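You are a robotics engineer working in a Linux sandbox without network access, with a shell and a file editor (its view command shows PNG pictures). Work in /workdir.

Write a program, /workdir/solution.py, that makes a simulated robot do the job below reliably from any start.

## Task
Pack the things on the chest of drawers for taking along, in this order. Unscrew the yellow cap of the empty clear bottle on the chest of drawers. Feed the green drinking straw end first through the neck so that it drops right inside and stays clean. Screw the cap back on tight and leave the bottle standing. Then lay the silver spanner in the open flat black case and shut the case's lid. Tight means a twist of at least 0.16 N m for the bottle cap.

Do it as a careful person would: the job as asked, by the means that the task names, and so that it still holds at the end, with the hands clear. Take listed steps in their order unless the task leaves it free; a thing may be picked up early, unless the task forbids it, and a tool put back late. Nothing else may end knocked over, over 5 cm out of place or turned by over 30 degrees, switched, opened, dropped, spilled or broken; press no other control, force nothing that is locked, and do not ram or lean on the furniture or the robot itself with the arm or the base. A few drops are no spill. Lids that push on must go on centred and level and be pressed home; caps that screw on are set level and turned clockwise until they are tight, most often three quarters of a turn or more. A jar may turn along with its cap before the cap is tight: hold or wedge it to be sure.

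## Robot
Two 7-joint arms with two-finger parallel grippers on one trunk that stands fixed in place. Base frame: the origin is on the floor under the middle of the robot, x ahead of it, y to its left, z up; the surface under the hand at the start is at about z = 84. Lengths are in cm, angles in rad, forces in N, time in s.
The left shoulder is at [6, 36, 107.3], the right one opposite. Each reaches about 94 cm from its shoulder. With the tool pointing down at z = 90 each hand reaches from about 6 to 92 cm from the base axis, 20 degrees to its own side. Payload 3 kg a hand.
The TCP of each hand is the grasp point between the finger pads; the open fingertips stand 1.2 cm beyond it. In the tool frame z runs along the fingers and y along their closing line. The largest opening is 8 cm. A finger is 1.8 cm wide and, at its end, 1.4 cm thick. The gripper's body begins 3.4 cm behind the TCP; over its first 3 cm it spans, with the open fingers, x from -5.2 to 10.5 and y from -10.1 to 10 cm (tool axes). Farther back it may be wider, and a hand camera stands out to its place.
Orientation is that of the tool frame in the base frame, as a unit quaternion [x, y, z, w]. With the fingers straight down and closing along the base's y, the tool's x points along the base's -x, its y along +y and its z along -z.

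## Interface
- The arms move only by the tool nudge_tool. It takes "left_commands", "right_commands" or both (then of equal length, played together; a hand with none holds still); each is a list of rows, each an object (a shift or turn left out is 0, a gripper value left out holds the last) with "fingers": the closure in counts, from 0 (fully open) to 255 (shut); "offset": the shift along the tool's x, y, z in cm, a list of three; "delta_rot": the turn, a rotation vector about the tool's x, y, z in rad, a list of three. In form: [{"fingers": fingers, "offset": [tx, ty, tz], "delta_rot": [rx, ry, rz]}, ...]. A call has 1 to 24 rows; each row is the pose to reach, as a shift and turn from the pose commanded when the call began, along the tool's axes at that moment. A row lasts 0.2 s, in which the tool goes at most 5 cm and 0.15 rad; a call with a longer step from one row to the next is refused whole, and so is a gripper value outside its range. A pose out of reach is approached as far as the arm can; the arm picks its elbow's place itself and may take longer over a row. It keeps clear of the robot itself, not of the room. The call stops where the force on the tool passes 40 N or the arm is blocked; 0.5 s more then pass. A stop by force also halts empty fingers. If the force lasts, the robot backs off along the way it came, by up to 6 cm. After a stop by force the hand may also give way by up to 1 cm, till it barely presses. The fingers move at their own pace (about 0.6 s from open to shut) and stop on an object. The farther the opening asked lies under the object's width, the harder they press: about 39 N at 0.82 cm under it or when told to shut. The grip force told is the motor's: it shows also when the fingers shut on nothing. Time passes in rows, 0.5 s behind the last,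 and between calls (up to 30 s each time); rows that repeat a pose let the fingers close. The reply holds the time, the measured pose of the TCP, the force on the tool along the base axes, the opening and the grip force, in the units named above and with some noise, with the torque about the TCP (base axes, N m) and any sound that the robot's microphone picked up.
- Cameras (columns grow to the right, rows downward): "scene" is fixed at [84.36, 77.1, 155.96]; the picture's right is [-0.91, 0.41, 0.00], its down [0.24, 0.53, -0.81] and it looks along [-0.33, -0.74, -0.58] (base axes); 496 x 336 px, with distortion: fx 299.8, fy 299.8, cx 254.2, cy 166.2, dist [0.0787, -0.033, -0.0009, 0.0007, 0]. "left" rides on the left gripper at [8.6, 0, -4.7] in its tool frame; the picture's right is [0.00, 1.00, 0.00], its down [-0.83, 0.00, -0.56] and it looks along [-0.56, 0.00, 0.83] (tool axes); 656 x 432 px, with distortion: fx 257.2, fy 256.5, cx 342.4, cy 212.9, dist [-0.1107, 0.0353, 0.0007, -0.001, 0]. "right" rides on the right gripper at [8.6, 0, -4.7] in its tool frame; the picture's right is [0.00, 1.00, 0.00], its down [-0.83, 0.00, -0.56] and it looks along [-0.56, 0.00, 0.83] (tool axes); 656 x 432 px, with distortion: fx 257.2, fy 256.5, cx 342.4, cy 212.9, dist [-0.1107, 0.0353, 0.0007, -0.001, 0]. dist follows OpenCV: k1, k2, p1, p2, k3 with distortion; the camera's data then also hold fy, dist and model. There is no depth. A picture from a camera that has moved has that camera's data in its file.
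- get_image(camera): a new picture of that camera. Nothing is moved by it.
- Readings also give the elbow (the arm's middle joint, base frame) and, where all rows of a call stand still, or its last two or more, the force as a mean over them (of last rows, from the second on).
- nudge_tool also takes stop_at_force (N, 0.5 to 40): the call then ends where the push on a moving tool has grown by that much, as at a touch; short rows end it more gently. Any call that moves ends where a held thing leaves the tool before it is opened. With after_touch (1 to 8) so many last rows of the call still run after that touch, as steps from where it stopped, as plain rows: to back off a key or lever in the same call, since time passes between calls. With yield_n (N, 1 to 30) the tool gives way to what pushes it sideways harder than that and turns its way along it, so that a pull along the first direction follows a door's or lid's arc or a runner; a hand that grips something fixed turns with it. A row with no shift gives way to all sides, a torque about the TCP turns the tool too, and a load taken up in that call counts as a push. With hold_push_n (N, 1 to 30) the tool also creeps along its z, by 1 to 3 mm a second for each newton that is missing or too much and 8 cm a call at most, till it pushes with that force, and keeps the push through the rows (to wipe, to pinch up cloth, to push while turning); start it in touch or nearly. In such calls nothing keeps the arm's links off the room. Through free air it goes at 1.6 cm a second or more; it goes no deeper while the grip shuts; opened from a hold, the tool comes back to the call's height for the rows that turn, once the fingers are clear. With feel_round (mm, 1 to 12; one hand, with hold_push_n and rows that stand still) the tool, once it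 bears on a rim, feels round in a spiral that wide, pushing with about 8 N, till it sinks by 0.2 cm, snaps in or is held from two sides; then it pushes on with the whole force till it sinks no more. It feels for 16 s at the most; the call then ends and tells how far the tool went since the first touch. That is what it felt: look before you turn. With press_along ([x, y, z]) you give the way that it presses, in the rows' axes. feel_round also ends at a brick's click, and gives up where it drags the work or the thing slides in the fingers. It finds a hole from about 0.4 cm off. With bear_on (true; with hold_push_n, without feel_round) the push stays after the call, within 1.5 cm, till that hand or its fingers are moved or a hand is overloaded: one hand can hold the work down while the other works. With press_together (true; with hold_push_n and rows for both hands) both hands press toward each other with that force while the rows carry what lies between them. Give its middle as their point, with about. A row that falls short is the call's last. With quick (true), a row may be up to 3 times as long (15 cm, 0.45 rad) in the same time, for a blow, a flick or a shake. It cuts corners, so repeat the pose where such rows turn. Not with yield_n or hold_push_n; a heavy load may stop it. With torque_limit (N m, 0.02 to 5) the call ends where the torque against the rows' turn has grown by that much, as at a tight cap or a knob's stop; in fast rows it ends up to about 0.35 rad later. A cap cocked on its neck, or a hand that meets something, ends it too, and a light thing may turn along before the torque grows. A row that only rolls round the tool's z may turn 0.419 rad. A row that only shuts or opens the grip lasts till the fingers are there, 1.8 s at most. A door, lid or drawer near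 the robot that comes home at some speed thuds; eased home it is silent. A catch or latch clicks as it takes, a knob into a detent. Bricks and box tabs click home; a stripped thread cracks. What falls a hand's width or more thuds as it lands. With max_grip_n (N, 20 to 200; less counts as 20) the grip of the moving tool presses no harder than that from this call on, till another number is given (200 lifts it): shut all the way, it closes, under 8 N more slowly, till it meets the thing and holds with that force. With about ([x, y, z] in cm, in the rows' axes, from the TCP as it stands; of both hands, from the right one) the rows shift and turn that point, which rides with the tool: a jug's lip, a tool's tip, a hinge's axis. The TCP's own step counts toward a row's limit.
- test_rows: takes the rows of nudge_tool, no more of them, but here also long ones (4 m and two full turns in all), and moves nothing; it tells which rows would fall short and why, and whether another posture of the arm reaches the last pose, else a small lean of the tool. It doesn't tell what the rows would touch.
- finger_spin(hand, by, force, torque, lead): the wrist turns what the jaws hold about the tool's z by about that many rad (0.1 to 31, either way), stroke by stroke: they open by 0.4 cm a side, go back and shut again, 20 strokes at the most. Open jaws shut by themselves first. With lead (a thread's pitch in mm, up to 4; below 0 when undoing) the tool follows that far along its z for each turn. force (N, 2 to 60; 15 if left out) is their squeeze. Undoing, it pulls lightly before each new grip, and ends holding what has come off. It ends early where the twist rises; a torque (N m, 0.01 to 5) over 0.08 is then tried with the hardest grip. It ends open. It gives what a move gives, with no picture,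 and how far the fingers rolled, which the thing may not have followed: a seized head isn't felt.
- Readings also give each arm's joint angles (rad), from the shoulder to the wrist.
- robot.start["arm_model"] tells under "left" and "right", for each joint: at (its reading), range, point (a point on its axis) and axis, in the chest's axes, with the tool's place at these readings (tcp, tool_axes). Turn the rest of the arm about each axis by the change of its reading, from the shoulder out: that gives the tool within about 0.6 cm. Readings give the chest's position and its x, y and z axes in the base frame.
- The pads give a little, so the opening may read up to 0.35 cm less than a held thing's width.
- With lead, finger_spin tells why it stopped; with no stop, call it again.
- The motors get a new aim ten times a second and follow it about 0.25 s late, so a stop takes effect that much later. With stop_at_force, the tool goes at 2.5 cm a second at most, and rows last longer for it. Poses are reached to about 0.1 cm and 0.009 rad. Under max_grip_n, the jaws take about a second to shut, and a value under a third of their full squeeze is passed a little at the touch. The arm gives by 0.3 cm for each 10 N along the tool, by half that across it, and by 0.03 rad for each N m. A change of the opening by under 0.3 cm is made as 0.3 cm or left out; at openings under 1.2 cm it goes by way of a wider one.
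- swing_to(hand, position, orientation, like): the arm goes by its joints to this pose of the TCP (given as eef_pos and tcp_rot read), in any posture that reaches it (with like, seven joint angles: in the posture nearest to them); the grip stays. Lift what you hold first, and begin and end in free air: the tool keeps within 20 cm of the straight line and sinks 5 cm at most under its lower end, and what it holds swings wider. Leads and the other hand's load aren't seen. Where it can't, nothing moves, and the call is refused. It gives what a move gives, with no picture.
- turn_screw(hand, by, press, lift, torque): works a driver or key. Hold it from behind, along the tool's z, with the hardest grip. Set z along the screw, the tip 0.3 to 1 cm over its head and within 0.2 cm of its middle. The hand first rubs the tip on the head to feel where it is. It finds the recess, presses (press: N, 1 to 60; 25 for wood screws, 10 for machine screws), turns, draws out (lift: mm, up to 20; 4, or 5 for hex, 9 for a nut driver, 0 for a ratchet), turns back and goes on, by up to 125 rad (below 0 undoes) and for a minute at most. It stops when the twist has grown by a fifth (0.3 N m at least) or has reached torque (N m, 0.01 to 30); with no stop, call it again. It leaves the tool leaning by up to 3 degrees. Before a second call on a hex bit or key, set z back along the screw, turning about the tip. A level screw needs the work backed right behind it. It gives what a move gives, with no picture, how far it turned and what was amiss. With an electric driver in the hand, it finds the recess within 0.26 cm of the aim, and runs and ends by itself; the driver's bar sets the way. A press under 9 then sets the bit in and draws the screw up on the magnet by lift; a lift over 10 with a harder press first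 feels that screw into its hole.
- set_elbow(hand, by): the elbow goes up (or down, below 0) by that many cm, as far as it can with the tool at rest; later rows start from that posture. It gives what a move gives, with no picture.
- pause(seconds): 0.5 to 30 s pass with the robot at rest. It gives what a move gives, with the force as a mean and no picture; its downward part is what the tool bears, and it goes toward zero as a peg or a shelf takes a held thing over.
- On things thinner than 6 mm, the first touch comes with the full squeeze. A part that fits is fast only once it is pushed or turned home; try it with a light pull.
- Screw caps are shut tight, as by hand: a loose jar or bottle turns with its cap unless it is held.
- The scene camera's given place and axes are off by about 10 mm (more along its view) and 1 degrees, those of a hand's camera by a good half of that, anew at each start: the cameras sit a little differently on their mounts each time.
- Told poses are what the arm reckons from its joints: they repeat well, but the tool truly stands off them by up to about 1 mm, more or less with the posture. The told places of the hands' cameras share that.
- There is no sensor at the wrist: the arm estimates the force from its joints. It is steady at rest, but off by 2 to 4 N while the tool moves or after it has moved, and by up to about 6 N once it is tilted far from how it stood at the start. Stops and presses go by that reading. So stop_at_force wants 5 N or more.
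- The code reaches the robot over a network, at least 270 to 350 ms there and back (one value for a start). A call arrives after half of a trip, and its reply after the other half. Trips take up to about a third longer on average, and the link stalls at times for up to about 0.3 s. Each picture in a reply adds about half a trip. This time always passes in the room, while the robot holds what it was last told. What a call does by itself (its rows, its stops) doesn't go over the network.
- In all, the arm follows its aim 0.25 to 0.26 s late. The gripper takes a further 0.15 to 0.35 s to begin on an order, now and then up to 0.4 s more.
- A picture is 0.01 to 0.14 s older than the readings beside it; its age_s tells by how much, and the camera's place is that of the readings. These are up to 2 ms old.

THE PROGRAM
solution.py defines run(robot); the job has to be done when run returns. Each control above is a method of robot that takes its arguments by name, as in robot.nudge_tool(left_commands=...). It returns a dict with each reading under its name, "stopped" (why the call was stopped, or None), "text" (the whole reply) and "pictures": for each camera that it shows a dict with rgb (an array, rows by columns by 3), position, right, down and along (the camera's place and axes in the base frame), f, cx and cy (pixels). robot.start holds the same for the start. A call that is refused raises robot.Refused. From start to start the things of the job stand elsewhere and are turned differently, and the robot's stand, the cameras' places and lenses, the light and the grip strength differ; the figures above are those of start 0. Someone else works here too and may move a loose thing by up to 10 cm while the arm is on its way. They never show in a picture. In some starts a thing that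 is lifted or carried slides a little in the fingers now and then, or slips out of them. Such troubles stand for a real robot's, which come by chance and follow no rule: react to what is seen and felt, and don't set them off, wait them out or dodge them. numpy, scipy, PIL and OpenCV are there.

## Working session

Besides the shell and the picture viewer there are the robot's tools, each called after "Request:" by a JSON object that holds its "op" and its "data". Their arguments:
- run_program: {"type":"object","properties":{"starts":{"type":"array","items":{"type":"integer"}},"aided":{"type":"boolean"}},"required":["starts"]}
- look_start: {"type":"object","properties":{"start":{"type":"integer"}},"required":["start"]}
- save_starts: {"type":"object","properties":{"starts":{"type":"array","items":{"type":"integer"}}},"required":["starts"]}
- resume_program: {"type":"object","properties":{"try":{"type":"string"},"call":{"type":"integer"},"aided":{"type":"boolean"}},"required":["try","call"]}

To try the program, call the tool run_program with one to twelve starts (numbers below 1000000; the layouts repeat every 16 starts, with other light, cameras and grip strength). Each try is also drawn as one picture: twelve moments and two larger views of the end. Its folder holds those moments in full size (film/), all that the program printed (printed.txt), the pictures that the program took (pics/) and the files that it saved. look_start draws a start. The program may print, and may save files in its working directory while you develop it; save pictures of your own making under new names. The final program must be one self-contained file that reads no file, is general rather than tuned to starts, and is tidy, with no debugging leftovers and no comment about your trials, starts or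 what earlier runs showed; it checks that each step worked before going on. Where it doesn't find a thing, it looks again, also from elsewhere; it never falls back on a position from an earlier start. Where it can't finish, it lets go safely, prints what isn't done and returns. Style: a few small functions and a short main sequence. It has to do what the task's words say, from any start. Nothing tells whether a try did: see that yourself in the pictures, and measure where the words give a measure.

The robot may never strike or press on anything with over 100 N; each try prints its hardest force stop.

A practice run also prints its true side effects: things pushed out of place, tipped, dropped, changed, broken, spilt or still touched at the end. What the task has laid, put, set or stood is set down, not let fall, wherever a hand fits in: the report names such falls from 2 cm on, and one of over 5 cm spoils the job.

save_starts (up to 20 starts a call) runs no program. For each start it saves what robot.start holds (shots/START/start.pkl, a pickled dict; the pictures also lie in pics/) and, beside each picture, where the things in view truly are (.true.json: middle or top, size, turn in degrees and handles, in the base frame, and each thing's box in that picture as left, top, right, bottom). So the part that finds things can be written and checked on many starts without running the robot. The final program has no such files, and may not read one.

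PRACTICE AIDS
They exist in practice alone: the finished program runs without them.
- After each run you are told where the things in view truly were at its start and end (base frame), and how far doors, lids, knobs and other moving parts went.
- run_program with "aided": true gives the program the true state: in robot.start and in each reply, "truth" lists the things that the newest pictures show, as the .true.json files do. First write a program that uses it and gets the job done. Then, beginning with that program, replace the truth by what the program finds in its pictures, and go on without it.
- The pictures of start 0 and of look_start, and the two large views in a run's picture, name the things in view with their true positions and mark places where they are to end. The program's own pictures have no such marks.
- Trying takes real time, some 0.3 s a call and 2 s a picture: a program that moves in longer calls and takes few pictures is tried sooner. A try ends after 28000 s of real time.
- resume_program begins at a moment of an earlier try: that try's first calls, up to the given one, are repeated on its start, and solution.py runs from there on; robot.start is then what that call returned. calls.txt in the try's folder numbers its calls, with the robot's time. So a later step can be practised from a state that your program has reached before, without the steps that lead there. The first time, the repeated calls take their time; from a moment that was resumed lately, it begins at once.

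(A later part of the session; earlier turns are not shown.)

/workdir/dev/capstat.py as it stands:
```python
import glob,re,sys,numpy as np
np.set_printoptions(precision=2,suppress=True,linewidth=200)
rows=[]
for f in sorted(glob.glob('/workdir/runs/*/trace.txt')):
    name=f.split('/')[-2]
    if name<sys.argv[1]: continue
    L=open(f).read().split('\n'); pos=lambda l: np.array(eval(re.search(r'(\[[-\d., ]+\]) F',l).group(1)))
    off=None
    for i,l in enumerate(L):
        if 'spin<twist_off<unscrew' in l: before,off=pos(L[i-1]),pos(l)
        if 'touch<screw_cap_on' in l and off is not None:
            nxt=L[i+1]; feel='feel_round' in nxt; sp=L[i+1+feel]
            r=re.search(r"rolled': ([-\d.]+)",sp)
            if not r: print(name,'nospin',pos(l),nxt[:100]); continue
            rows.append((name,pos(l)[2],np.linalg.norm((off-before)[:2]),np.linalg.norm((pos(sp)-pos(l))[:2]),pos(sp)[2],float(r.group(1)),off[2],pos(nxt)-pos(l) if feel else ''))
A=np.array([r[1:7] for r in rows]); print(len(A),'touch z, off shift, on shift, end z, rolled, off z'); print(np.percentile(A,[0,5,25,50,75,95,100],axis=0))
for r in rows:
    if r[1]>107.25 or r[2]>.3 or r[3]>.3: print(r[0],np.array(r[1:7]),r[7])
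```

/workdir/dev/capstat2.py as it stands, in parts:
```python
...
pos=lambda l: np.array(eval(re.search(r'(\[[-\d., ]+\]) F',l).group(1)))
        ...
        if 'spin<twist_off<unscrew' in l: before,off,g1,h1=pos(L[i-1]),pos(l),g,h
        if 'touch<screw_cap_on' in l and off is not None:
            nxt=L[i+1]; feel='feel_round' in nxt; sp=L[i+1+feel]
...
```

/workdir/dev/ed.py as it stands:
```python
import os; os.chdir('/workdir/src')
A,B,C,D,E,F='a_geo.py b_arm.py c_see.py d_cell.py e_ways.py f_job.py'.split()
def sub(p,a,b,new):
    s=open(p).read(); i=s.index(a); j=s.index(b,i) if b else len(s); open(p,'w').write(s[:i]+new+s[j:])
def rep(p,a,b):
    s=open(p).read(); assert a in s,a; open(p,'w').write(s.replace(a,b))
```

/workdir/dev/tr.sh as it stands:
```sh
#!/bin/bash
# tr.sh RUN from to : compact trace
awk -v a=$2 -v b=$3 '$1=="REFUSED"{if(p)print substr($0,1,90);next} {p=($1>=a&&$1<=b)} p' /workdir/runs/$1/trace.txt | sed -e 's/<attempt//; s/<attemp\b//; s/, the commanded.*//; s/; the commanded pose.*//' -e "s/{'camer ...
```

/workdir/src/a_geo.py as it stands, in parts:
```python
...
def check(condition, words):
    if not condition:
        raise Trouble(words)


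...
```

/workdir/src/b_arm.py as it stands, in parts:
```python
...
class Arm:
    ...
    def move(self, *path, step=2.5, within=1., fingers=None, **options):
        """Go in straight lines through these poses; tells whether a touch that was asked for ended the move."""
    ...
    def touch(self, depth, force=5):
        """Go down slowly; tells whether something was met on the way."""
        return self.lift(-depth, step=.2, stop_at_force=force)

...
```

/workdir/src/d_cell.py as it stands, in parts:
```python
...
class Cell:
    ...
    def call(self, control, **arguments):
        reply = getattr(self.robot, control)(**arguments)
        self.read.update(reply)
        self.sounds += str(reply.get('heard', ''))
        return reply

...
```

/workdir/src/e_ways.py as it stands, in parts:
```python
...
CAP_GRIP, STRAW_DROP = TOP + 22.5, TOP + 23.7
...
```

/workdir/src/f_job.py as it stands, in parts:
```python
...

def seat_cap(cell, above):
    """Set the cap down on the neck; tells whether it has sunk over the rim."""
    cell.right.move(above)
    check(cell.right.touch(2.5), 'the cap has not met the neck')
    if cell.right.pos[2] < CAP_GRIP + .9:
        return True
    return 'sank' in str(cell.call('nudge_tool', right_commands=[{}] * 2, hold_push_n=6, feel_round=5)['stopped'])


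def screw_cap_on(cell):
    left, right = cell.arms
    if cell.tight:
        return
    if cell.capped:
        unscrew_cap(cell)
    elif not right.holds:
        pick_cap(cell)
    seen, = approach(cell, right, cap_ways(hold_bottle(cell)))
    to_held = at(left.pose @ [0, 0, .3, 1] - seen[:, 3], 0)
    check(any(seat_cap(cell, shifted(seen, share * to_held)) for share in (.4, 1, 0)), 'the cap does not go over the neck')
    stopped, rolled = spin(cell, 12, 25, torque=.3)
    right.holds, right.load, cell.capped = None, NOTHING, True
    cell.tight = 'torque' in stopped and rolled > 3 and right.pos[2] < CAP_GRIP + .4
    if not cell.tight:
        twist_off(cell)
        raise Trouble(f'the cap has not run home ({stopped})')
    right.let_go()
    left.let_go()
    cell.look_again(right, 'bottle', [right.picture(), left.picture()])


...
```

Request:
{"op": "run_program", "data": {"starts": [103,104,105,106,107,108,109,110,111,112,113,114]}}

```text
start 103: the program ran to its end; ended at 502 s after 247 calls; force stops 0; side effects: none; picture: runs/051_start103/film.png
truly, at the start (base frame, cm): empty bottle middle [62.5, 58.1, 95.2], turned 162.0 degrees; drinking straw middle [35.0, 69.7, 84.3], turned 180.0 degrees; spare bottle top [62.5, 58.1, 84.4], turned 162.0 degrees; spanner middle [33.2, 38.8, 84.3], turned 118.0 degrees; tool case top [55.4, 34.4, 84.4], turned -82.0 degrees; tool case lid middle [65.6, 35.9, 92.8], turned to 115.0 degrees (shut 0.0, open 115.0); bottle cap middle [62.5, 58.1, 106.0], turned 162.0 degrees; desk fan vanes middle [46.4, 83.3, 110.5], turned to 0.0 degrees (shut 0.0, open 180.0); desk fan plug middle [68.7, 66.0, 104.0], turned -90.0 degrees
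truly, at the end (base frame, cm): empty bottle middle [61.5, 57.0, 95.2], turned 162.0 degrees; drinking straw middle [61.1, 57.0, 95.1], turned 158.0 degrees; spare bottle top [61.5, 57.0, 84.4], turned 162.0 degrees; tool case top [55.2, 34.2, 84.4], turned -84.0 degrees; tool case lid middle [55.2, 34.2, 88.6], turned to -0.0 degrees (shut 0.0, open 115.0); tool case middle [55.2, 34.2, 85.7], turned -84.0 degrees; bottle cap middle [61.5, 57.0, 106.0], turned -17.0 degrees; desk fan plug middle [68.7, 66.0, 104.0], turned -90.0 degrees; desk fan cord middle [66.1, 72.3, 87.8]; desk fan vanes middle [46.4, 83.3, 110.5], turned to 0.0 degrees (shut 0.0, open 180.0)
truly, parts that move: tool case lid turns from 0 (shut) to 115 (open) degrees: 115 at the start, -0 to 115 on the way, -0 at the end; desk fan vanes turns from 0 (shut) to 180 (open) degrees: 0 at the start, 0 to 0 on the way, 0 at the end; top chest drawer slides from 0 (shut) to 343 (open) mm: 0 at the start, 0 to 0 on the way, 0 at the end; desk fan speed dial turns from 0 (shut) to 120 (open) degrees: 0 at the start, 0 to 0 on the way, 0 at the end
survey: the right hand has not got to its aim
Done.

start 104: the program ran to its end; ended at 414 s after 182 calls; force stops 0; side effects: none; picture: runs/051_start104/film.png
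truly, at the start (base frame, cm): empty bottle middle [85.2, -3.5, 95.2], turned 158.0 degrees; drinking straw middle [77.6, 21.0, 84.3], turned 135.0 degrees; spare bottle top [85.2, -3.5, 84.4], turned 158.0 degrees; spanner middle [57.1, 4.9, 84.3], turned -87.0 degrees; tool case top [65.7, -16.2, 84.4], turned -24.0 degrees; tool case lid middle [69.9, -6.8, 92.8], turned to 115.0 degrees (shut 0.0, open 115.0)
truly, at the end (base frame, cm): empty bottle middle [85.2, -3.4, 95.2], turned 157.0 degrees; drinking straw middle [85.2, -3.0, 95.1], turned 126.0 degrees; spare bottle top [85.2, -3.4, 84.4], turned 157.0 degrees; tool case lid middle [65.7, -16.2, 88.6], turned to -0.0 degrees (shut 0.0, open 115.0); tool case middle [65.8, -16.2, 85.7], turned -24.0 degrees; bottle cap middle [85.2, -3.4, 106.0], turned -46.0 degrees; desk fan plug middle [98.8, -5.5, 104.0], turned -135.0 degrees; top chest drawer middle [73.9, 11.0, 71.4], slid to 0.0 (shut 0.0, open 34.3)
truly, parts that move: tool case lid turns from 0 (shut) to 115 (open) degrees: 115 at the start, -0 to 115 on the way, -0 at the end; desk fan vanes turns from 0 (shut) to 180 (open) degrees: 0 at the start, 0 to 0 on the way, 0 at the end; top chest drawer slides from 0 (shut) to 343 (open) mm: 0 at the start, 0 to 0 on the way, 0 at the end; desk fan speed dial turns from 0 (shut) to 120 (open) degrees: 0 at the start, 0 to 0 on the way, 0 at the end; second chest drawer slides from 0 (shut) to 343 (open) mm: 0 at the start, 0 to 0 on the way, 0 at the end
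Done.

start 105: the program ran to its end; ended at 448 s after 214 calls; force stops 0; side effects: none; picture: runs/051_start105/film.png
truly, at the start (base frame, cm): empty bottle middle [74.0, -1.5, 95.2], turned -146.0 degrees; drinking straw middle [77.6, 21.0, 84.3], turned 135.0 degrees; spare bottle top [74.0, -1.5, 84.4], turned -146.0 degrees; spanner middle [56.8, -9.6, 84.3], turned -129.0 degrees; tool case top [67.0, -17.5, 84.4], turned -140.0 degrees; tool case lid middle [73.7, -25.4, 92.8], turned to 115.0 degrees (shut 0.0, open 115.0); bottle cap middle [74.0, -1.5, 106.0], turned -146.0 degrees
truly, at the end (base frame, cm): empty bottle middle [74.0, -1.5, 95.2], turned -147.0 degrees; drinking straw middle [74.0, -1.2, 95.1], turned 160.0 degrees; spare bottle top [74.0, -1.5, 84.4], turned -147.0 degrees; spanner middle [66.4, -16.7, 84.7], turned -138.0 degrees; tool case top [67.2, -17.6, 84.4], turned -140.0 degrees; tool case lid middle [67.2, -17.5, 88.6], turned to -0.0 degrees (shut 0.0, open 115.0); tool case middle [67.2, -17.6, 85.7], turned -140.0 degrees; bottle cap middle [74.0, -1.5, 106.0], turned 32.0 degrees; desk fan plug middle [98.8, -5.5, 104.0], turned -135.0 degrees; top chest drawer middle [73.9, 11.0, 71.4], slid to 0.0 (shut 0.0, open 34.3); desk fan cord middle [101.4, 0.9, 87.8]
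truly, parts that move: tool case lid turns from 0 (shut) to 115 (open) degrees: 115 at the start, -0 to 115 on the way, -0 at the end; desk fan vanes turns from 0 (shut) to 180 (open) degrees: 0 at the start, 0 to 0 on the way, 0 at the end; top chest drawer slides from 0 (shut) to 343 (open) mm: 0 at the start, 0 to 0 on the way, 0 at the end; desk fan speed dial turns from 0 (shut) to 120 (open) degrees: 0 at the start, 0 to 0 on the way, 0 at the end; second chest drawer slides from 0 (shut) to 343 (open) mm: 0 at the start, 0 to 0 on the way, 0 at the end
lay_spanner: the spanner has moved
Done.

start 106: the program ran to its end; ended at 396 s after 183 calls; force stops 0; side effects: none; picture: runs/051_start106/film.png
truly, at the start (base frame, cm): empty bottle middle [63.6, 7.8, 95.2], turned -29.0 degrees; drinking straw middle [81.1, 17.5, 84.3], turned 135.0 degrees; spare bottle top [63.6, 7.8, 84.4], turned -29.0 degrees; spanner middle [75.4, -3.1, 84.3], turned -35.0 degrees; tool case top [69.7, -19.0, 84.4], turned -85.0 degrees; tool case lid middle [80.0, -18.2, 92.8], turned to 115.0 degrees (shut 0.0, open 115.0); bottle cap middle [63.6, 7.8, 106.0], turned -29.0 degrees
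truly, at the end (base frame, cm): empty bottle middle [63.8, 7.9, 95.2], turned -33.0 degrees; drinking straw middle [63.5, 7.7, 95.1], turned -78.0 degrees; spare bottle top [63.8, 7.9, 84.4], turned -33.0 degrees; tool case top [69.6, -19.0, 84.4], turned -85.0 degrees; tool case lid middle [69.5, -19.1, 88.6], turned to -0.0 degrees (shut 0.0, open 115.0); tool case middle [69.6, -19.0, 85.7], turned -85.0 degrees; bottle cap middle [63.8, 7.9, 106.0], turned -31.0 degrees; desk fan plug middle [102.3, -9.0, 104.0], turned -135.0 degrees; top chest drawer middle [77.4, 7.4, 71.4], slid to 0.0 (shut 0.0, open 34.3)
truly, parts that move: tool case lid turns from 0 (shut) to 115 (open) degrees: 115 at the start, -0 to 115 on the way, -0 at the end; desk fan vanes turns from 0 (shut) to 180 (open) degrees: 0 at the start, 0 to 0 on the way, 0 at the end; top chest drawer slides from 0 (shut) to 343 (open) mm: 0 at the start, 0 to 0 on the way, 0 at the end; desk fan speed dial turns from 0 (shut) to 120 (open) degrees: 0 at the start, 0 to 0 on the way, 0 at the end; second chest drawer slides from 0 (shut) to 343 (open) mm: 0 at the start, 0 to 0 on the way, 0 at the end
Done.

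start 107: the program ran to its end; ended at 391 s after 180 calls; force stops 0; side effects: none; picture: runs/051_start107/film.png
truly, at the start (base frame, cm): empty bottle middle [63.2, 9.5, 95.2], turned 119.0 degrees; drinking straw middle [77.6, 21.0, 84.3], turned 135.0 degrees; spare bottle top [63.2, 9.5, 84.4], turned 119.0 degrees; spanner middle [46.0, -6.4, 84.3], turned 61.0 degrees; tool case top [71.9, -13.6, 84.4], turned 91.0 degrees; tool case lid middle [61.6, -13.8, 92.8], turned to 115.0 degrees (shut 0.0, open 115.0); bottle cap middle [63.2, 9.5, 106.0], turned 119.0 degrees
truly, at the end (base frame, cm): empty bottle middle [63.1, 9.6, 95.2], turned 111.0 degrees; drinking straw middle [63.2, 9.8, 95.1], turned -109.0 degrees; spare bottle top [63.1, 9.6, 84.4], turned 111.0 degrees; spanner middle [72.4, -13.8, 84.7], turned 89.0 degrees; tool case top [72.0, -13.6, 84.4], turned 91.0 degrees; tool case lid middle [72.0, -13.6, 88.6], turned to -0.0 degrees (shut 0.0, open 115.0); tool case middle [72.0, -13.6, 85.7], turned 91.0 degrees; desk fan plug middle [98.8, -5.5, 104.0], turned -135.0 degrees; bottle cap middle [63.1, 9.6, 106.0], turned 93.0 degrees; desk fan cord middle [101.4, 0.9, 87.8]; top chest drawer middle [73.9, 11.0, 71.4], slid to 0.0 (shut 0.0, open 34.3); desk fan middle [98.7, 20.2, 103.9], turned -125.0 degrees; desk fan vanes middle [95.3, 22.6, 110.5], turned to 0.0 degrees (shut 0.0, open 180.0); desk fan speed dial middle [92.9, 24.3, 88.7], turned to 0.0 degrees (shut 0.0, open 120.0)
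truly, parts that move: tool case lid turns from 0 (shut) to 115 (open) degrees: 115 at the start, -0 to 115 on the way, -0 at the end; desk fan vanes turns from 0 (shut) to 180 (open) degrees: 0 at the start, 0 to 0 on the way, 0 at the end; top chest drawer slides from 0 (shut) to 343 (open) mm: 0 at the start, 0 to 0 on the way, 0 at the end; desk fan speed dial turns from 0 (shut) to 120 (open) degrees: 0 at the start, 0 to 0 on the way, 0 at the end; second chest drawer slides from 0 (shut) to 343 (open) mm: 0 at the start, 0 to 0 on the way, 0 at the end
Done.

start 108: the program ran to its end; ended at 375 s after 173 calls; force stops 0; side effects: none; picture: runs/051_start108/film.png
truly, at the start (base frame, cm): empty bottle middle [73.4, -1.7, 95.2], turned -28.0 degrees; drinking straw middle [81.1, 17.5, 84.3], turned 135.0 degrees; spare bottle top [73.4, -1.7, 84.4], turned -28.0 degrees; spanner middle [55.4, -6.2, 84.3], turned 14.0 degrees; tool case top [65.8, -14.8, 84.4], turned -135.0 degrees; tool case lid middle [73.1, -22.2, 92.8], turned to 115.0 degrees (shut 0.0, open 115.0); bottle cap middle [73.4, -1.7, 106.0], turned -28.0 degrees
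truly, at the end (base frame, cm): empty bottle middle [73.3, -1.6, 95.2], turned -31.0 degrees; drinking straw middle [73.2, -1.5, 95.1], turned 123.0 degrees; spare bottle top [73.3, -1.6, 84.4], turned -31.0 degrees; spanner middle [64.7, -13.5, 84.7], turned 46.0 degrees; tool case top [65.8, -14.8, 84.4], turned -135.0 degrees; tool case lid middle [65.7, -14.8, 88.6], turned to -0.0 degrees (shut 0.0, open 115.0); bottle cap middle [73.3, -1.6, 106.0], turned 134.0 degrees; tool case middle [65.8, -14.8, 85.7], turned -135.0 degrees; desk fan plug middle [102.3, -9.0, 104.0], turned -135.0 degrees; top chest drawer middle [77.4, 7.4, 71.4], slid to 0.0 (shut 0.0, open 34.3)
truly, parts that move: tool case lid turns from 0 (shut) to 115 (open) degrees: 115 at the start, -0 to 115 on the way, -0 at the end; desk fan vanes turns from 0 (shut) to 180 (open) degrees: 0 at the start, 0 to 0 on the way, 0 at the end; top chest drawer slides from 0 (shut) to 343 (open) mm: 0 at the start, 0 to 0 on the way, 0 at the end; desk fan speed dial turns from 0 (shut) to 120 (open) degrees: 0 at the start, 0 to 0 on the way, 0 at the end; second chest drawer slides from 0 (shut) to 343 (open) mm: 0 at the start, 0 to 0 on the way, 0 at the end
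Done.

start 109: the program ran to its end; ended at 467 s after 202 calls; force stops 0; side effects: none; picture: runs/051_start109/film.png
truly, at the start (base frame, cm): empty bottle middle [82.0, -7.1, 95.2], turned -55.0 degrees; drinking straw middle [81.1, 17.5, 84.3], turned 135.0 degrees; spare bottle top [82.0, -7.1, 84.4], turned -55.0 degrees; spanner middle [65.3, -3.9, 84.3], turned -74.0 degrees; tool case top [63.3, -25.5, 84.4], turned 155.0 degrees; tool case lid middle [59.0, -34.9, 92.8], turned to 115.0 degrees (shut 0.0, open 115.0)
truly, at the end (base frame, cm): empty bottle middle [81.9, -7.0, 95.2], turned -54.0 degrees; drinking straw middle [82.3, -6.5, 95.1], turned 135.0 degrees; spare bottle top [81.9, -7.0, 84.4], turned -54.0 degrees; tool case top [63.5, -25.3, 84.4], turned 155.0 degrees; tool case lid middle [63.5, -25.2, 88.6], turned to -0.0 degrees (shut 0.0, open 115.0); tool case middle [63.5, -25.3, 85.7], turned 155.0 degrees; bottle cap middle [81.9, -7.0, 106.0], turned -39.0 degrees; desk fan plug middle [102.3, -9.0, 104.0], turned -135.0 degrees; top chest drawer middle [77.4, 7.4, 71.4], slid to 0.0 (shut 0.0, open 34.3)
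truly, parts that move: tool case lid turns from 0 (shut) to 115 (open) degrees: 115 at the start, -0 to 115 on the way, -0 at the end; desk fan vanes turns from 0 (shut) to 180 (open) degrees: 0 at the start, 0 to 0 on the way, 0 at the end; top chest drawer slides from 0 (shut) to 343 (open) mm: 0 at the start, 0 to 0 on the way, 0 at the end; desk fan speed dial turns from 0 (shut) to 120 (open) degrees: 0 at the start, 0 to 0 on the way, 0 at the end; second chest drawer slides from 0 (shut) to 343 (open) mm: 0 at the start, 0 to 0 on the way, 0 at the end
screw_cap_on: the cap does not go over the neck
Done.

start 110: the program ran to its end; ended at 385 s after 185 calls; force stops 0; side effects: none; picture: runs/051_start110/film.png
truly, at the start (base frame, cm): empty bottle middle [81.1, 12.0, 95.2], turned -22.0 degrees; drinking straw middle [77.6, 28.1, 84.3], turned 135.0 degrees; spare bottle top [81.1, 12.0, 84.4], turned -22.0 degrees; spanner middle [59.9, 16.3, 84.3], turned -88.0 degrees; tool case top [68.9, -4.0, 84.4], turned 166.0 degrees; tool case lid middle [66.4, -14.0, 92.8], turned to 115.0 degrees (shut 0.0, open 115.0); bottle cap middle [81.1, 12.0, 106.0], turned -22.0 degrees
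truly, at the end (base frame, cm): empty bottle middle [81.0, 11.9, 95.2], turned -22.0 degrees; drinking straw middle [80.8, 11.7, 95.1], turned 107.0 degrees; spare bottle top [81.0, 11.9, 84.4], turned -22.0 degrees; tool case top [69.1, -3.9, 84.4], turned 166.0 degrees; tool case lid middle [69.1, -3.8, 88.6], turned to -0.0 degrees (shut 0.0, open 115.0); bottle cap middle [81.0, 11.9, 106.0], turned -24.0 degrees; tool case middle [69.1, -3.9, 85.7], turned 166.0 degrees; desk fan cord middle [101.4, 7.9, 87.8]; desk fan middle [98.7, 27.3, 103.9], turned -125.0 degrees; desk fan speed dial middle [92.9, 31.3, 88.7], turned to 0.0 degrees (shut 0.0, open 120.0)
truly, parts that move: tool case lid turns from 0 (shut) to 115 (open) degrees: 115 at the start, -0 to 115 on the way, -0 at the end; desk fan vanes turns from 0 (shut) to 180 (open) degrees: 0 at the start, 0 to 0 on the way, 0 at the end; top chest drawer slides from 0 (shut) to 343 (open) mm: 0 at the start, 0 to 0 on the way, 0 at the end; desk fan speed dial turns from 0 (shut) to 120 (open) degrees: 0 at the start, 0 to 0 on the way, 0 at the end
Done.

start 111: the program ran to its end; ended at 381 s after 176 calls; force stops 0; side effects: none; picture: runs/051_start111/film.png
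truly, at the start (base frame, cm): empty bottle middle [70.4, 9.8, 95.2], turned 35.0 degrees; drinking straw middle [74.0, 24.5, 84.3], turned 135.0 degrees; spare bottle top [70.4, 9.8, 84.4], turned 35.0 degrees; spanner middle [43.6, 4.7, 84.3], turned -104.0 degrees; tool case top [57.1, -15.1, 84.4], turned 122.0 degrees; tool case lid middle [48.4, -20.6, 92.8], turned to 115.0 degrees (shut 0.0, open 115.0); bottle cap middle [70.4, 9.8, 106.0], turned 35.0 degrees
truly, at the end (base frame, cm): empty bottle middle [70.4, 10.0, 95.2], turned 36.0 degrees; drinking straw middle [70.5, 9.6, 95.1], turned 161.0 degrees; spare bottle top [70.4, 10.0, 84.4], turned 36.0 degrees; tool case top [57.1, -15.2, 84.4], turned 122.0 degrees; tool case lid middle [57.2, -15.1, 88.6], turned to -0.0 degrees (shut 0.0, open 115.0); tool case middle [57.1, -15.2, 85.7], turned 122.0 degrees; bottle cap middle [70.4, 10.0, 106.0], turned -128.0 degrees; desk fan plug middle [95.3, -1.9, 104.0], turned -135.0 degrees; top chest drawer middle [70.3, 14.5, 71.4], slid to 0.0 (shut 0.0, open 34.3); desk fan cord middle [97.8, 4.4, 87.8]
truly, parts that move: tool case lid turns from 0 (shut) to 115 (open) degrees: 115 at the start, -0 to 115 on the way, -0 at the end; desk fan vanes turns from 0 (shut) to 180 (open) degrees: 0 at the start, 0 to 0 on the way, 0 at the end; top chest drawer slides from 0 (shut) to 343 (open) mm: 0 at the start, 0 to 0 on the way, 0 at the end; desk fan speed dial turns from 0 (shut) to 120 (open) degrees: 0 at the start, 0 to 0 on the way, 0 at the end; second chest drawer slides from 0 (shut) to 343 (open) mm: 0 at the start, 0 to 0 on the way, 0 at the end
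Done.

start 112: the program ran to its end; ended at 384 s after 186 calls; force stops 0; side effects: none; picture: runs/051_start112/film.png
truly, at the start (base frame, cm): empty bottle middle [65.0, 5.4, 95.2], turned 145.0 degrees; drinking straw middle [74.0, 24.5, 84.3], turned 135.0 degrees; spare bottle top [65.0, 5.4, 84.4], turned 145.0 degrees; spanner middle [58.5, 18.2, 84.3], turned 62.0 degrees; tool case top [56.5, -10.4, 84.4], turned -119.0 degrees; tool case lid middle [65.6, -15.4, 92.8], turned to 115.0 degrees (shut 0.0, open 115.0); bottle cap middle [65.0, 5.4, 106.0], turned 145.0 degrees
truly, at the end (base frame, cm): empty bottle middle [65.1, 5.7, 95.2], turned 140.0 degrees; drinking straw middle [64.9, 5.6, 95.1], turned -158.0 degrees; spare bottle top [65.1, 5.7, 84.4], turned 140.0 degrees; tool case top [56.5, -10.3, 84.4], turned -119.0 degrees; tool case lid middle [56.4, -10.3, 88.6], turned to -0.0 degrees (shut 0.0, open 115.0); tool case middle [56.5, -10.3, 85.7], turned -119.0 degrees; bottle cap middle [65.1, 5.7, 106.0], turned -177.0 degrees; top chest drawer middle [70.3, 14.5, 71.4], slid to 0.0 (shut 0.0, open 34.3); desk fan plug middle [95.3, -1.9, 104.0], turned -135.0 degrees
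truly, parts that move: tool case lid turns from 0 (shut) to 115 (open) degrees: 115 at the start, -0 to 115 on the way, -0 at the end; desk fan vanes turns from 0 (shut) to 180 (open) degrees: 0 at the start, 0 to 0 on the way, 0 at the end; top chest drawer slides from 0 (shut) to 343 (open) mm: 0 at the start, 0 to 0 on the way, 0 at the end; desk fan speed dial turns from 0 (shut) to 120 (open) degrees: 0 at the start, 0 to 0 on the way, 0 at the end; second chest drawer slides from 0 (shut) to 343 (open) mm: 0 at the start, 0 to 0 on the way, 0 at the end
feed_straw: stopped (right hand): the held thing left the tool; the commanded pose is now the measured one
Done.

start 113: the program ran to its end; ended at 421 s after 201 calls; force stops 0; side effects: none; picture: runs/051_start113/film.png
truly, at the start (base frame, cm): empty bottle middle [83.2, -7.7, 95.2], turned -27.0 degrees; drinking straw middle [77.6, 21.0, 84.3], turned 135.0 degrees; spare bottle top [83.2, -7.7, 84.4], turned -27.0 degrees; spanner middle [41.7, -4.8, 84.3], turned -120.0 degrees; tool case top [58.3, -17.0, 84.4], turned -40.0 degrees; tool case lid middle [65.0, -9.1, 92.8], turned to 115.0 degrees (shut 0.0, open 115.0); bottle cap middle [83.2, -7.7, 106.0], turned -27.0 degrees
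truly, at the end (base frame, cm): empty bottle middle [83.4, -7.9, 95.2], turned -33.0 degrees; drinking straw middle [83.4, -8.0, 95.1], turned 176.0 degrees; spare bottle top [83.4, -7.9, 84.4], turned -33.0 degrees; spanner middle [57.3, -18.3, 84.7], turned 141.0 degrees; tool case lid middle [58.4, -17.1, 88.6], turned to -0.0 degrees (shut 0.0, open 115.0); tool case middle [58.4, -17.0, 85.7], turned -40.0 degrees; bottle cap middle [83.4, -7.9, 106.0], turned -138.0 degrees
truly, parts that move: tool case lid turns from 0 (shut) to 115 (open) degrees: 115 at the start, -0 to 115 on the way, -0 at the end; desk fan vanes turns from 0 (shut) to 180 (open) degrees: 0 at the start, 0 to 0 on the way, 0 at the end; top chest drawer slides from 0 (shut) to 343 (open) mm: 0 at the start, 0 to 0 on the way, 0 at the end; desk fan speed dial turns from 0 (shut) to 120 (open) degrees: 0 at the start, 0 to 0 on the way, 0 at the end; second chest drawer slides from 0 (shut) to 343 (open) mm: 0 at the start, 0 to 0 on the way, 0 at the end
lay_spanner: the spanner has moved
Done.

start 114: the program ran to its end; ended at 376 s after 161 calls; force stops 0; side effects: none; picture: runs/051_start114/film.png
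truly, at the start (base frame, cm): empty bottle middle [74.8, -8.8, 95.2], turned 48.0 degrees; drinking straw middle [81.1, 17.5, 84.3], turned 135.0 degrees; spare bottle top [74.8, -8.8, 84.4], turned 48.0 degrees; spanner middle [56.7, -1.0, 84.3], turned 127.0 degrees; tool case top [62.8, -23.9, 84.4], turned 147.0 degrees; tool case lid middle [57.2, -32.6, 92.8], turned to 115.0 degrees (shut 0.0, open 115.0)
truly, at the end (base frame, cm): empty bottle middle [74.9, -8.9, 95.2], turned 42.0 degrees; drinking straw middle [74.9, -9.0, 95.1], turned 148.0 degrees; spare bottle top [74.9, -8.9, 84.4], turned 42.0 degrees; tool case top [62.8, -23.9, 84.4], turned 147.0 degrees; tool case lid middle [62.9, -23.8, 88.6], turned to -0.0 degrees (shut 0.0, open 115.0); bottle cap middle [74.9, -8.9, 106.0], turned -121.0 degrees; tool case middle [62.8, -23.9, 85.7], turned 147.0 degrees; desk fan plug middle [102.3, -9.0, 104.0], turned -135.0 degrees
truly, parts that move: tool case lid turns from 0 (shut) to 115 (open) degrees: 115 at the start, -0 to 115 on the way, -0 at the end; desk fan vanes turns from 0 (shut) to 180 (open) degrees: 0 at the start, 0 to 0 on the way, 0 at the end; top chest drawer slides from 0 (shut) to 343 (open) mm: 0 at the start, 0 to 0 on the way, 0 at the end; desk fan speed dial turns from 0 (shut) to 120 (open) degrees: 0 at the start, 0 to 0 on the way, 0 at the end; second chest drawer slides from 0 (shut) to 343 (open) mm: 0 at the start, 0 to 0 on the way, 0 at the end
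Done.
```

```bash
cd /workdir; dev/tr.sh 051_start112 40 125 200 | grep -v "picture\|park\|straw<feed\|move<approach" | head -48; echo; dev/tr.sh 051_start109 45 135 260 | grep  "cap\|REFUSED" | grep -v "picture\|park\|swing"; echo; grep -n -B8 -A2 "has not got" runs/051_start103/trace.txt | cut -c1-200; python dev/capstat.py 051
```

```text
44 t86.8 move<hold_bottle<unscrew_cap L  [65.07,5.52,97.92] F[1.8,2.5,1.0] w7.99 g0.0 
45 t89.0 grip<hold_bottle<unscrew_cap L {max_grip_n: 30} [65.04,5.52,98.07] F[1.9,2.4,1.5] w5.27 g29.2 
46 t91.0 swing<approach<unscrew_cap R  [39.76,-25.86,136.8] F[1.0,1.2,0.8] w7.99 g0.0  dq0.02
47 t92.9 swing<approach<unscrew_cap R  [54.11,-7.89,128.05] F[1.3,1.3,0.9] w7.99 g0.0  dq0.03
48 t95.6 swing<approach<unscrew_cap R  [65.16,5.22,112.95] F[-0.1,-0.1,-0.3] w7.99 g0.0  dq0.03
53 t100.2 move<unscrew_cap R  [65.12,5.38,106.51] F[0.6,1.3,1.7] w7.99 g0.1 
54 t131.8 spin<twist_off<unscrew_cap R {by: -12,force: 30,lead: -3} [65.07,5.46,107.53] F[0.1,1.1,-0.1] w3.05 g30.4 {stopped: it has come off its thread and is still held,fingers rolled: -6.824,stroke
55 t133.0 move<take_cap<twist_off<unscrew_cap R  [65.12,5.37,111.97] F[1.9,0.9,-1.3] w3.05 g30.5 
56 t138.8 swing<look<watch_neck<feed_straw R  [49.62,2.0,123.23] F[-1.7,-0.4,0.6] w0.0 g22.7 {stopped: stopped (right hand): the held thing left the tool
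REFUSED ---- feed_straw: stopped (right hand): the held thing left the tool; the commanded
57 t140.4 grip<let_go<clear_hands<recover R [49.65,1.99,123.25] F[-1.4,-0.5,0.7] w7.99 g0.1 
58 t142.0 grip<let_go<clear_hands<recover L [65.04,5.57,98.06] F[2.9,2.5,1.4] w7.94 g0.0 
59 t144.0 move<withdraw<let_go<clear_hands<recover L  [62.15,16.23,100.92] F[1.4,1.4,0.5] w7.94 g0.1 
REFUSED swing_to it found no way there; nothing moved
REFUSED swing_to it found no way there; nothing moved
63 t153.1 swing<look<look_at_bottle<find_cap<recover L  [59.32,24.57,117.1] F[0.6,1.2,0.5] w7.94 g0.0  dq0.01
65 t156.2 swing<look<look_at_bottle<find_cap<recover L  [47.33,14.58,117.06] F[0.6,1.1,-0.6] w7.94 g0.1  dq0.01
67 t159.7 swing<look<look_at_bottle<find_cap<recover L  [46.09,-0.84,117.09] F[0.4,0.9,0.3] w7.94 g0.1  dq0.03
69 t163.4 swing<look<watch_neck<feed_straw R  [33.88,-28.87,153.06] F[-0.9,0.5,0.6] w7.99 g0.1  dq0.02
70 t165.2 swing<look<watch_neck<feed_straw R  [46.91,-15.88,151.37] F[-1.4,0.4,-0.3] w7.99 g0.0  dq0.00
71 t166.8 swing<look<watch_neck<feed_straw R  [59.27,-11.87,126.27] F[-0.3,0.3,-0.5] w7.99 g0.0  dq0.07
85 t187.8 swing<feed_straw L  [50.37,11.21,108.03] F[1.5,-0.2,0.4] w0.62 g1.0  dq0.03
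86 t189.2 swing<feed_straw L  [55.93,7.94,114.21] F[1.2,1.1,1.2] w0.62 g0.4  dq0.01
87 t191.7 swing<feed_straw L  [64.41,6.02,129.88] F[1.9,1.1,2.0] w0.62 g1.0  dq0.01
90 t194.3 move<feed_straw L  [64.16,6.13,126.78] F[2.3,2.2,1.4] w0.62 g0.9 
93 t197.1 move<feed_straw L  [64.21,6.09,123.07] F[2.4,2.2,1.6] w0.62 g0.4 
94 t201.1 move<feed_straw L  [64.21,6.16,107.74] F[2.0,2.2,2.1] w0.62 g0.7 
95 t202.7 grip<let_go<feed_straw L [64.21,6.15,107.75] F[2.6,2.3,2.0] w3.32 g0.1 
96 t204.7 move<withdraw<let_go<feed_straw L  [58.56,11.9,112.99] F[1.6,1.8,1.4] w3.32 g0.1 
101 t213.4 swing<approach<pick_cap<screw_cap_on R  [45.35,1.55,97.34] F[0.2,1.6,0.3] w7.99 g0.1  dq0.01
106 t218.8 move<pick_cap<screw_cap_on R  [45.37,1.57,85.32] F[1.0,1.1,1.2] w5.51 g0.0 
107 t220.8 grip<pick_cap<screw_cap_on R {max_grip_n: 25} [45.4,1.58,85.29] F[1.1,0.6,1.3] w3.05 g24.6 
108 t222.1 move<take_cap<pick_cap<screw_cap_on R  [45.35,1.59,89.78] F[0.7,1.1,-1.0] w3.05 g24.0 
109 t226.8 swing<approach<hold_bottle<screw_cap_on L  [62.02,16.3,100.93] F[1.2,2.5,2.3] w3.32 g0.0  dq0.03
114 t232.2 move<hold_bottle<screw_cap_on L  [64.98,5.81,97.95] F[1.6,2.7,1.2] w7.99 g0.1 
115 t234.3 grip<hold_bottle<screw_cap_on L {max_grip_n: 30} [65.03,5.82,98.07] F[1.1,2.7,4.1] w5.24 g30.0 
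116 t236.2 swing<approach<screw_cap_on R  [47.97,-3.71,92.93] F[0.6,1.1,-1.1] w3.05 g24.6  dq0.01
117 t237.8 swing<approach<screw_cap_on R  [62.36,-14.43,105.09] F[1.9,1.7,-0.5] w3.05 g24.3  dq0.02
118 t240.0 swing<approach<screw_cap_on R  [65.09,5.47,113.02] F[0.9,-0.1,-0.1] w3.05 g24.4  dq0.00
123 t244.4 move<seat_cap<screw_cap_on R  [65.09,5.53,107.95] F[-1.7,0.9,1.1] w3.05 g25.1 
124 t246.9 move<touch<seat_cap<screw_cap_on R {stop_at_force: 5} [65.09,5.59,106.93] F[-0.2,-0.2,1.2] w3.02 g24.7 {stopped: "row 9 (right hand): FORCE
125 t285.0 spin<screw_cap_on R {by: 12,force: 25,lead: 3,torque: 0.3} [65.11,5.48,106.54] F[1.0,0.5,-0.2] w4.75 g0.0 {stopped: the twist at the wrist rose to the torque asked for,fingers rolled: 6.283

51 t115.7 move<approach<hold_bottle<unscrew_cap L  [61.85,3.28,101.03] F[1.4,-1.5,1.2] w8.01 g0.0 
53 t117.8 move<approach<hold_bottle<unscrew_cap L  [59.04,-1.1,98.45] F[1.5,-0.6,0.6] w8.01 g0.1 
55 t119.8 move<hold_bottle<unscrew_cap L  [56.08,-6.51,97.99] F[1.3,-1.9,0.1] w8.01 g0.1 
56 t121.5 grip<hold_bottle<unscrew_cap L {max_grip_n: 30} [56.06,-6.52,98.02] F[1.1,-1.7,1.2] w5.5 g22.4 
58 t126.1 move<approach<unscrew_cap R  [55.75,-7.08,113.07] F[2.4,2.1,-0.2] w7.99 g0.2 
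60 t127.9 move<approach<unscrew_cap R  [56.03,-6.47,110.51] F[0.0,-1.2,0.7] w7.99 g0.0 
62 t129.7 move<unscrew_cap R  [56.15,-6.69,106.46] F[0.0,-0.2,1.9] w7.99 g0.1 
63 t164.0 spin<twist_off<unscrew_cap R {by: -12,force: 30,lead: -3} [56.12,-6.62,107.46] F[1.5,-1.4,-1.0] w3.04 g29.6 {stopped: it has come off its thread and is still held,fingers rolled: -7.871,strokes: 4}
64 t165.2 move<take_cap<twist_off<unscrew_cap R  [56.13,-6.59,111.96] F[-0.1,-0.4,1.8] w3.04 g29.7 
98 t222.1 move<approach<hold_bottle<screw_cap_on L  [59.06,4.56,100.96] F[1.9,-0.7,1.0] w7.99 g0.1 
100 t224.0 move<approach<hold_bottle<screw_cap_on L  [57.62,-0.36,98.52] F[1.2,0.8,0.2] w7.99 g0.0 
102 t226.0 move<hold_bottle<screw_cap_on L  [56.15,-6.32,98.01] F[1.3,-0.1,-0.8] w7.99 g0.1 
103 t227.6 grip<hold_bottle<screw_cap_on L {max_grip_n: 30} [56.11,-6.34,98.04] F[1.2,-0.8,-0.4] w5.63 g21.5 
105 t230.9 move<approach<screw_cap_on R  [56.06,-6.69,113.08] F[0.7,-0.7,-0.5] w3.04 g29.5 
107 t232.6 move<approach<screw_cap_on R  [56.24,-6.6,110.5] F[-0.2,-0.4,0.3] w3.04 g29.7 
109 t234.4 move<seat_cap<screw_cap_on R  [56.24,-6.58,107.96] F[-0.7,-0.3,-0.8] w3.04 g29.3 
110 t236.1 move<touch<seat_cap<screw_cap_on R {stop_at_force: 5} [56.24,-6.59,107.56] F[1.4,0.6,-0.6] w3.04 g29.6 {stopped: "row 4 (right hand): FORCE
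111 t254.1 seat_cap<screw_cap_on R {hold_push_n: 6,feel_round: 5} [56.18,-6.47,106.8] F[1.3,-0.7,3.9] w3.04 g29.6 {the right tool went since the first touch: [-0.02,0.05,0.0]}
112 t255.1 move<seat_cap<screw_cap_on R  [56.01,-6.63,107.72] F[1.7,1.4,-1.9] w3.04 g29.7 
113 t256.9 move<touch<seat_cap<screw_cap_on R {stop_at_force: 5} [56.03,-6.62,107.55] F[0.1,0.3,0.4] w3.04 g29.3 {stopped: "row 4 (right hand): FORCE
114 t274.3 seat_cap<screw_cap_on R {hold_push_n: 6,feel_round: 5} [56.52,-6.33,107.41] F[-4.5,-0.9,5.5] w3.04 g29.7 {the right tool went since the first touch: [0.48,0.29,0.04]}
115 t275.3 move<seat_cap<screw_cap_on R  [56.23,-6.55,107.65] F[-2.8,1.2,0.3] w3.04 g29.8 
116 t277.0 move<touch<seat_cap<screw_cap_on R {stop_at_force: 5} [56.3,-6.52,107.42] F[-1.9,0.4,0.0] w3.04 g29.3 {stopped: "row 5 (right hand): FORCE
117 t294.4 seat_cap<screw_cap_on R {hold_push_n: 6,feel_round: 5} [56.56,-6.48,107.0] F[-7.7,2.3,6.9] w3.04 g29.3 {the right tool went since the first touch: [0.26,0.03,-0.3]}
REFUSED ---- screw_cap_on: the cap does not go over the neck
121 t300.7 move<approach<hold_bottle<screw_cap_on L  [59.15,4.49,100.99] F[1.4,-0.9,1.1] w8.01 g0.1 
123 t302.7 move<approach<hold_bottle<screw_cap_on L  [57.64,-0.48,98.47] F[1.4,0.4,0.4] w8.01 g0.0 
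125 t304.7 move<hold_bottle<screw_cap_on L  [56.1,-6.62,98.03] F[0.9,-0.1,0.3] w8.01 g0.1 
126 t306.3 grip<hold_bottle<screw_cap_on L {max_grip_n: 30} [56.07,-6.64,98.06] F[1.4,-0.5,0.8] w5.65 g22.4 
127 t307.4 move<approach<screw_cap_on R  [55.9,-7.0,113.01] F[0.5,1.9,0.2] w3.04 g28.9 
129 t309.2 move<approach<screw_cap_on R  [56.27,-6.72,110.5] F[-0.2,-1.3,0.7] w3.04 g29.6 
131 t311.0 move<seat_cap<screw_cap_on R  [56.16,-6.76,108.0] F[0.8,-0.2,0.2] w3.04 g29.6 
132 t312.9 move<touch<seat_cap<screw_cap_on R {stop_at_force: 5} [56.15,-6.73,107.55] F[-0.9,-1.0,0.3] w3.04 g29.2 {stopped: "row 5 (right hand): FORCE
133 t315.8 seat_cap<screw_cap_on R {hold_push_n: 6,feel_round: 5} [56.19,-6.64,106.82] F[2.0,-1.8,-1.7] w3.04 g30.1 {stopped: row 2 (right hand): it sank and bears again,or is held from two sides
134 t344.4 spin<screw_cap_on R {by: 12,force: 25,lead: 3,torque: 0.3} [56.21,-6.64,106.48] F[1.0,-1.2,-1.5] w4.75 g0.0 {stopped: the twist at the wrist rose to the torque asked for,fingers rolled: 5.969,strokes: 4}
135 t345.9 grip<let_go<screw_cap_on R [56.21,-6.65,106.48] F[1.0,-1.2,-1.4] w7.94 g0.1 

19-19 t25.5 swing<travel<look<survey<attempt R  [44.47, 27.47, 116.56] F[0.1, -0.3, -0.8] w8.01 g0.0  dq0.03
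20-20 t25.5 picture<picture<look<survey<attempt R {'camera': 'right'} [44.47, 27.47, 116.56] F[0.1, -0.3, -0.8] w8.01 g0.0  pic7
21-21 t28.2 swing<travel<look<survey<attempt R  [39.87, 24.63, 125.23] F[-1.4, -1.9, -0.2] w8.01 g0.0  dq0.02
22-22 t30.2 swing<travel<look<survey<attempt R  [39.75, 25.97, 122.96] F[0.0, 0.9, -0.1] w8.01 g0.0  dq0.01
23-REFUSED swing_to it found no way there; nothing moved
24-23 t32.2 swing<travel<look<survey<attempt R  [23.4, 33.72, 111.44] F[0.6, 0.1, 0.2] w8.01 g0.0  dq0.09
25-REFUSED swing_to it found no way there; nothing moved
26-24 t33.9 move<travel<look<survey<attempt R  [20.28, 34.33, 109.68] F[2.2, -0.4, 0.6] w8.01 g0.1 
27:REFUSED ---- survey: the right hand has not got to its aim
28-25 t33.9 picture<survey<attempt L {'camera': 'left'} [20.01, 60.02, 137.99] F[0.3, -0.8, -0.8] w8.01 g0.0  pic8
29-26 t33.9 picture<survey<attempt R {'camera': 'right'} [20.28, 34.33, 109.68] F[2.2, -0.4, 0.6] w8.01 g0.1  pic9
0 touch z, off shift, on shift, end z, rolled, off zTraceback (most recent call last):
  File "/workdir/dev/capstat.py", line 16, in <module>
    A=np.array([r[1:7] for r in rows]); print(len(A),'touch z, off shift, on shift, end z, rolled, off z'); print(np.percentile(A,[0,5,25,50,75,95,100],axis=0))
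                                                                                                                  ~~~~~~~~~~~~~^^^^^^^^^^^^^^^^^^^^^^^^^^^^^^^^
    return _quantile_unchecked(
        a, q, axis, out, overwrite_input, method, keepdims, weights)
    return _ureduce(a,
                    func=_quantile_ureduce_func,
    ...<5 lines>...
                    overwrite_input=overwrite_input,
                    method=method)
    r = func(a, **kwargs)
    result = _quantile(arr,
                       quantiles=q,
    ...<2 lines>...
                       out=out,
                       weights=wgt)
    slices_having_nans = np.isnan(arr[-1, ...])
                                  ~~~^^^^^^^^^
IndexError: index -1 is out of bounds for axis 0 with size 0
```

```bash
cd /workdir/dev; python - <<'E'
from ed import *
sub(F,'def seat_cap(cell, above):','\n\ndef screw_cap_on','''def seat_cap(cell, above):
    """Set the cap down on the neck; tells whether it has sunk over the rim."""
    right, on_rim = cell.right, CAP_GRIP + .8
    right.move(above)
    check(right.touch(2.5), 'the cap has not met the neck')
    felt = right.pos[2] > on_rim and cell.call('nudge_tool', right_commands=[{}] * 2, hold_push_n=6, feel_round=5)['stopped']
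    return right.pos[2] <= on_rim or 'sank' in str(felt)
''')
E
sed -i "s/'touch<screw_cap_on' in l/('touch<screw_cap_on' in l or 'touch<seat_cap' in l)/" capstat.py capstat2.py; python capstat.py 051 | cut -c1-110; cat inject.py | head -60; cat f1.py | head -30
```

```text
051_start109 nospin [ 56.24  -6.59 107.56] 111 t254.1 seat_cap<screw_cap_on<attempt R {'hold_push_n': 6, 'feel
051_start109 nospin [ 56.03  -6.62 107.55] 114 t274.3 seat_cap<screw_cap_on<attempt R {'hold_push_n': 6, 'feel
051_start109 nospin [ 56.3   -6.52 107.42] 117 t294.4 seat_cap<screw_cap_on<attempt R {'hold_push_n': 6, 'feel
12 touch z, off shift, on shift, end z, rolled, off z
[[106.82   0.03   0.04 106.41   5.97 107.35]
 [106.84   0.06   0.04 106.41   5.97 107.36]
 [106.88   0.09   0.07 106.48   6.02 107.41]
 [106.97   0.13   0.11 106.5    6.2  107.45]
 [107.56   0.19   0.14 106.55   6.28 107.51]
 [107.64   0.22   0.18 106.64   6.32 107.56]
 [107.65   0.25   0.19 106.68   6.32 107.6 ]]
051_start104 [107.65   0.12   0.13 106.41   6.32 107.38] [ 0.04 -0.18 -0.76]
051_start106 [107.63   0.13   0.17 106.41   6.13 107.45] [-0.13 -0.16 -0.77]
051_start109 [107.55   0.08   0.11 106.48   5.97 107.46] [ 0.04  0.09 -0.73]
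051_start114 [107.59   0.19   0.13 106.49   6.28 107.36] [ 0.   -0.04 -0.75]

# ---- fault injection
_run = run
def run(robot):
    layout = true_cell(robot).layout
    fault = FAULTS.get(layout); done = []; rng = np.random.default_rng(layout + SEED)
    G = globals()
    def shift(cell, name):
        real = cell.places[name]
        for _ in range(2000):
            p = real + rng.uniform(4, 10) * flat(rng.uniform(0, 6.3))
            r = {'bottle': 4.5, 'case': 10, 'straw': 4, 'spanner': 6}[name]
            if cell.overhang(p, r) == 0 and gap(at(p, TOP + 2)[None], r, cell.things(name, 'chest')) > 0: break
        cell.places[name] = p; cell.work_spot = None if cell.work_spot is None else cell.places['bottle']
        print('INJECT', name, (real - p)[:2].round(1))
    def wrap(fn, when, act, after=False):
        old = G[fn]
        def new(cell, *a, **k):
            hit = not done and when(cell, *a)
            if hit: done.append(1)
            if hit and not after: act(cell, *a)
            r = old(cell, *a, **k)
            if hit and after: act(cell, *a)
            return r
        new.__name__ = fn; G[fn] = new
    def drop(name, n):
        old = Arm.swing; count = []
        def swing(self, postures):
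            r = old(self, postures)
            if r and self.holds == name:
                count.append(1)
                if len(count) == n:
                    print('INJECT drop', name, self.pos); self.grip(100); self.grip(255 if name != 'straw' else closure_for(.6))
            return r
        Arm.swing = swing
    yes = lambda *a: True
    if fault == 'b1': wrap('approach', lambda c, a, o: o.thing == 'bottle', lambda c, *a: shift(c, 'bottle'))
    if fault == 'b2': wrap('pick_straw', yes, lambda c, *a: shift(c, 'bottle'), True)
    if fault == 'b3': wrap('screw_cap_on', yes, lambda c, *a: shift(c, 'bottle'))
    if fault == 's': wrap('pick_straw', yes, lambda c, *a: shift(c, 'straw'))
    if fault == 'sp': wrap('pick_spanner', yes, lambda c, *a: shift(c, 'spanner'))
    if fault == 'c1': wrap('pick_spanner', yes, lambda c, *a: shift(c, 'case'), True)
    if fault == 'c2': wrap('lower_lid', yes, lambda c, *a: shift(c, 'case'))
    if fault and fault[0] == 'd': drop(fault[2:], int(fault[1]))
    _run(robot)
SEED=0; FAULTS={2:'b2',3:'d1straw',5:'d1spanner',8:'d2spanner'}
```

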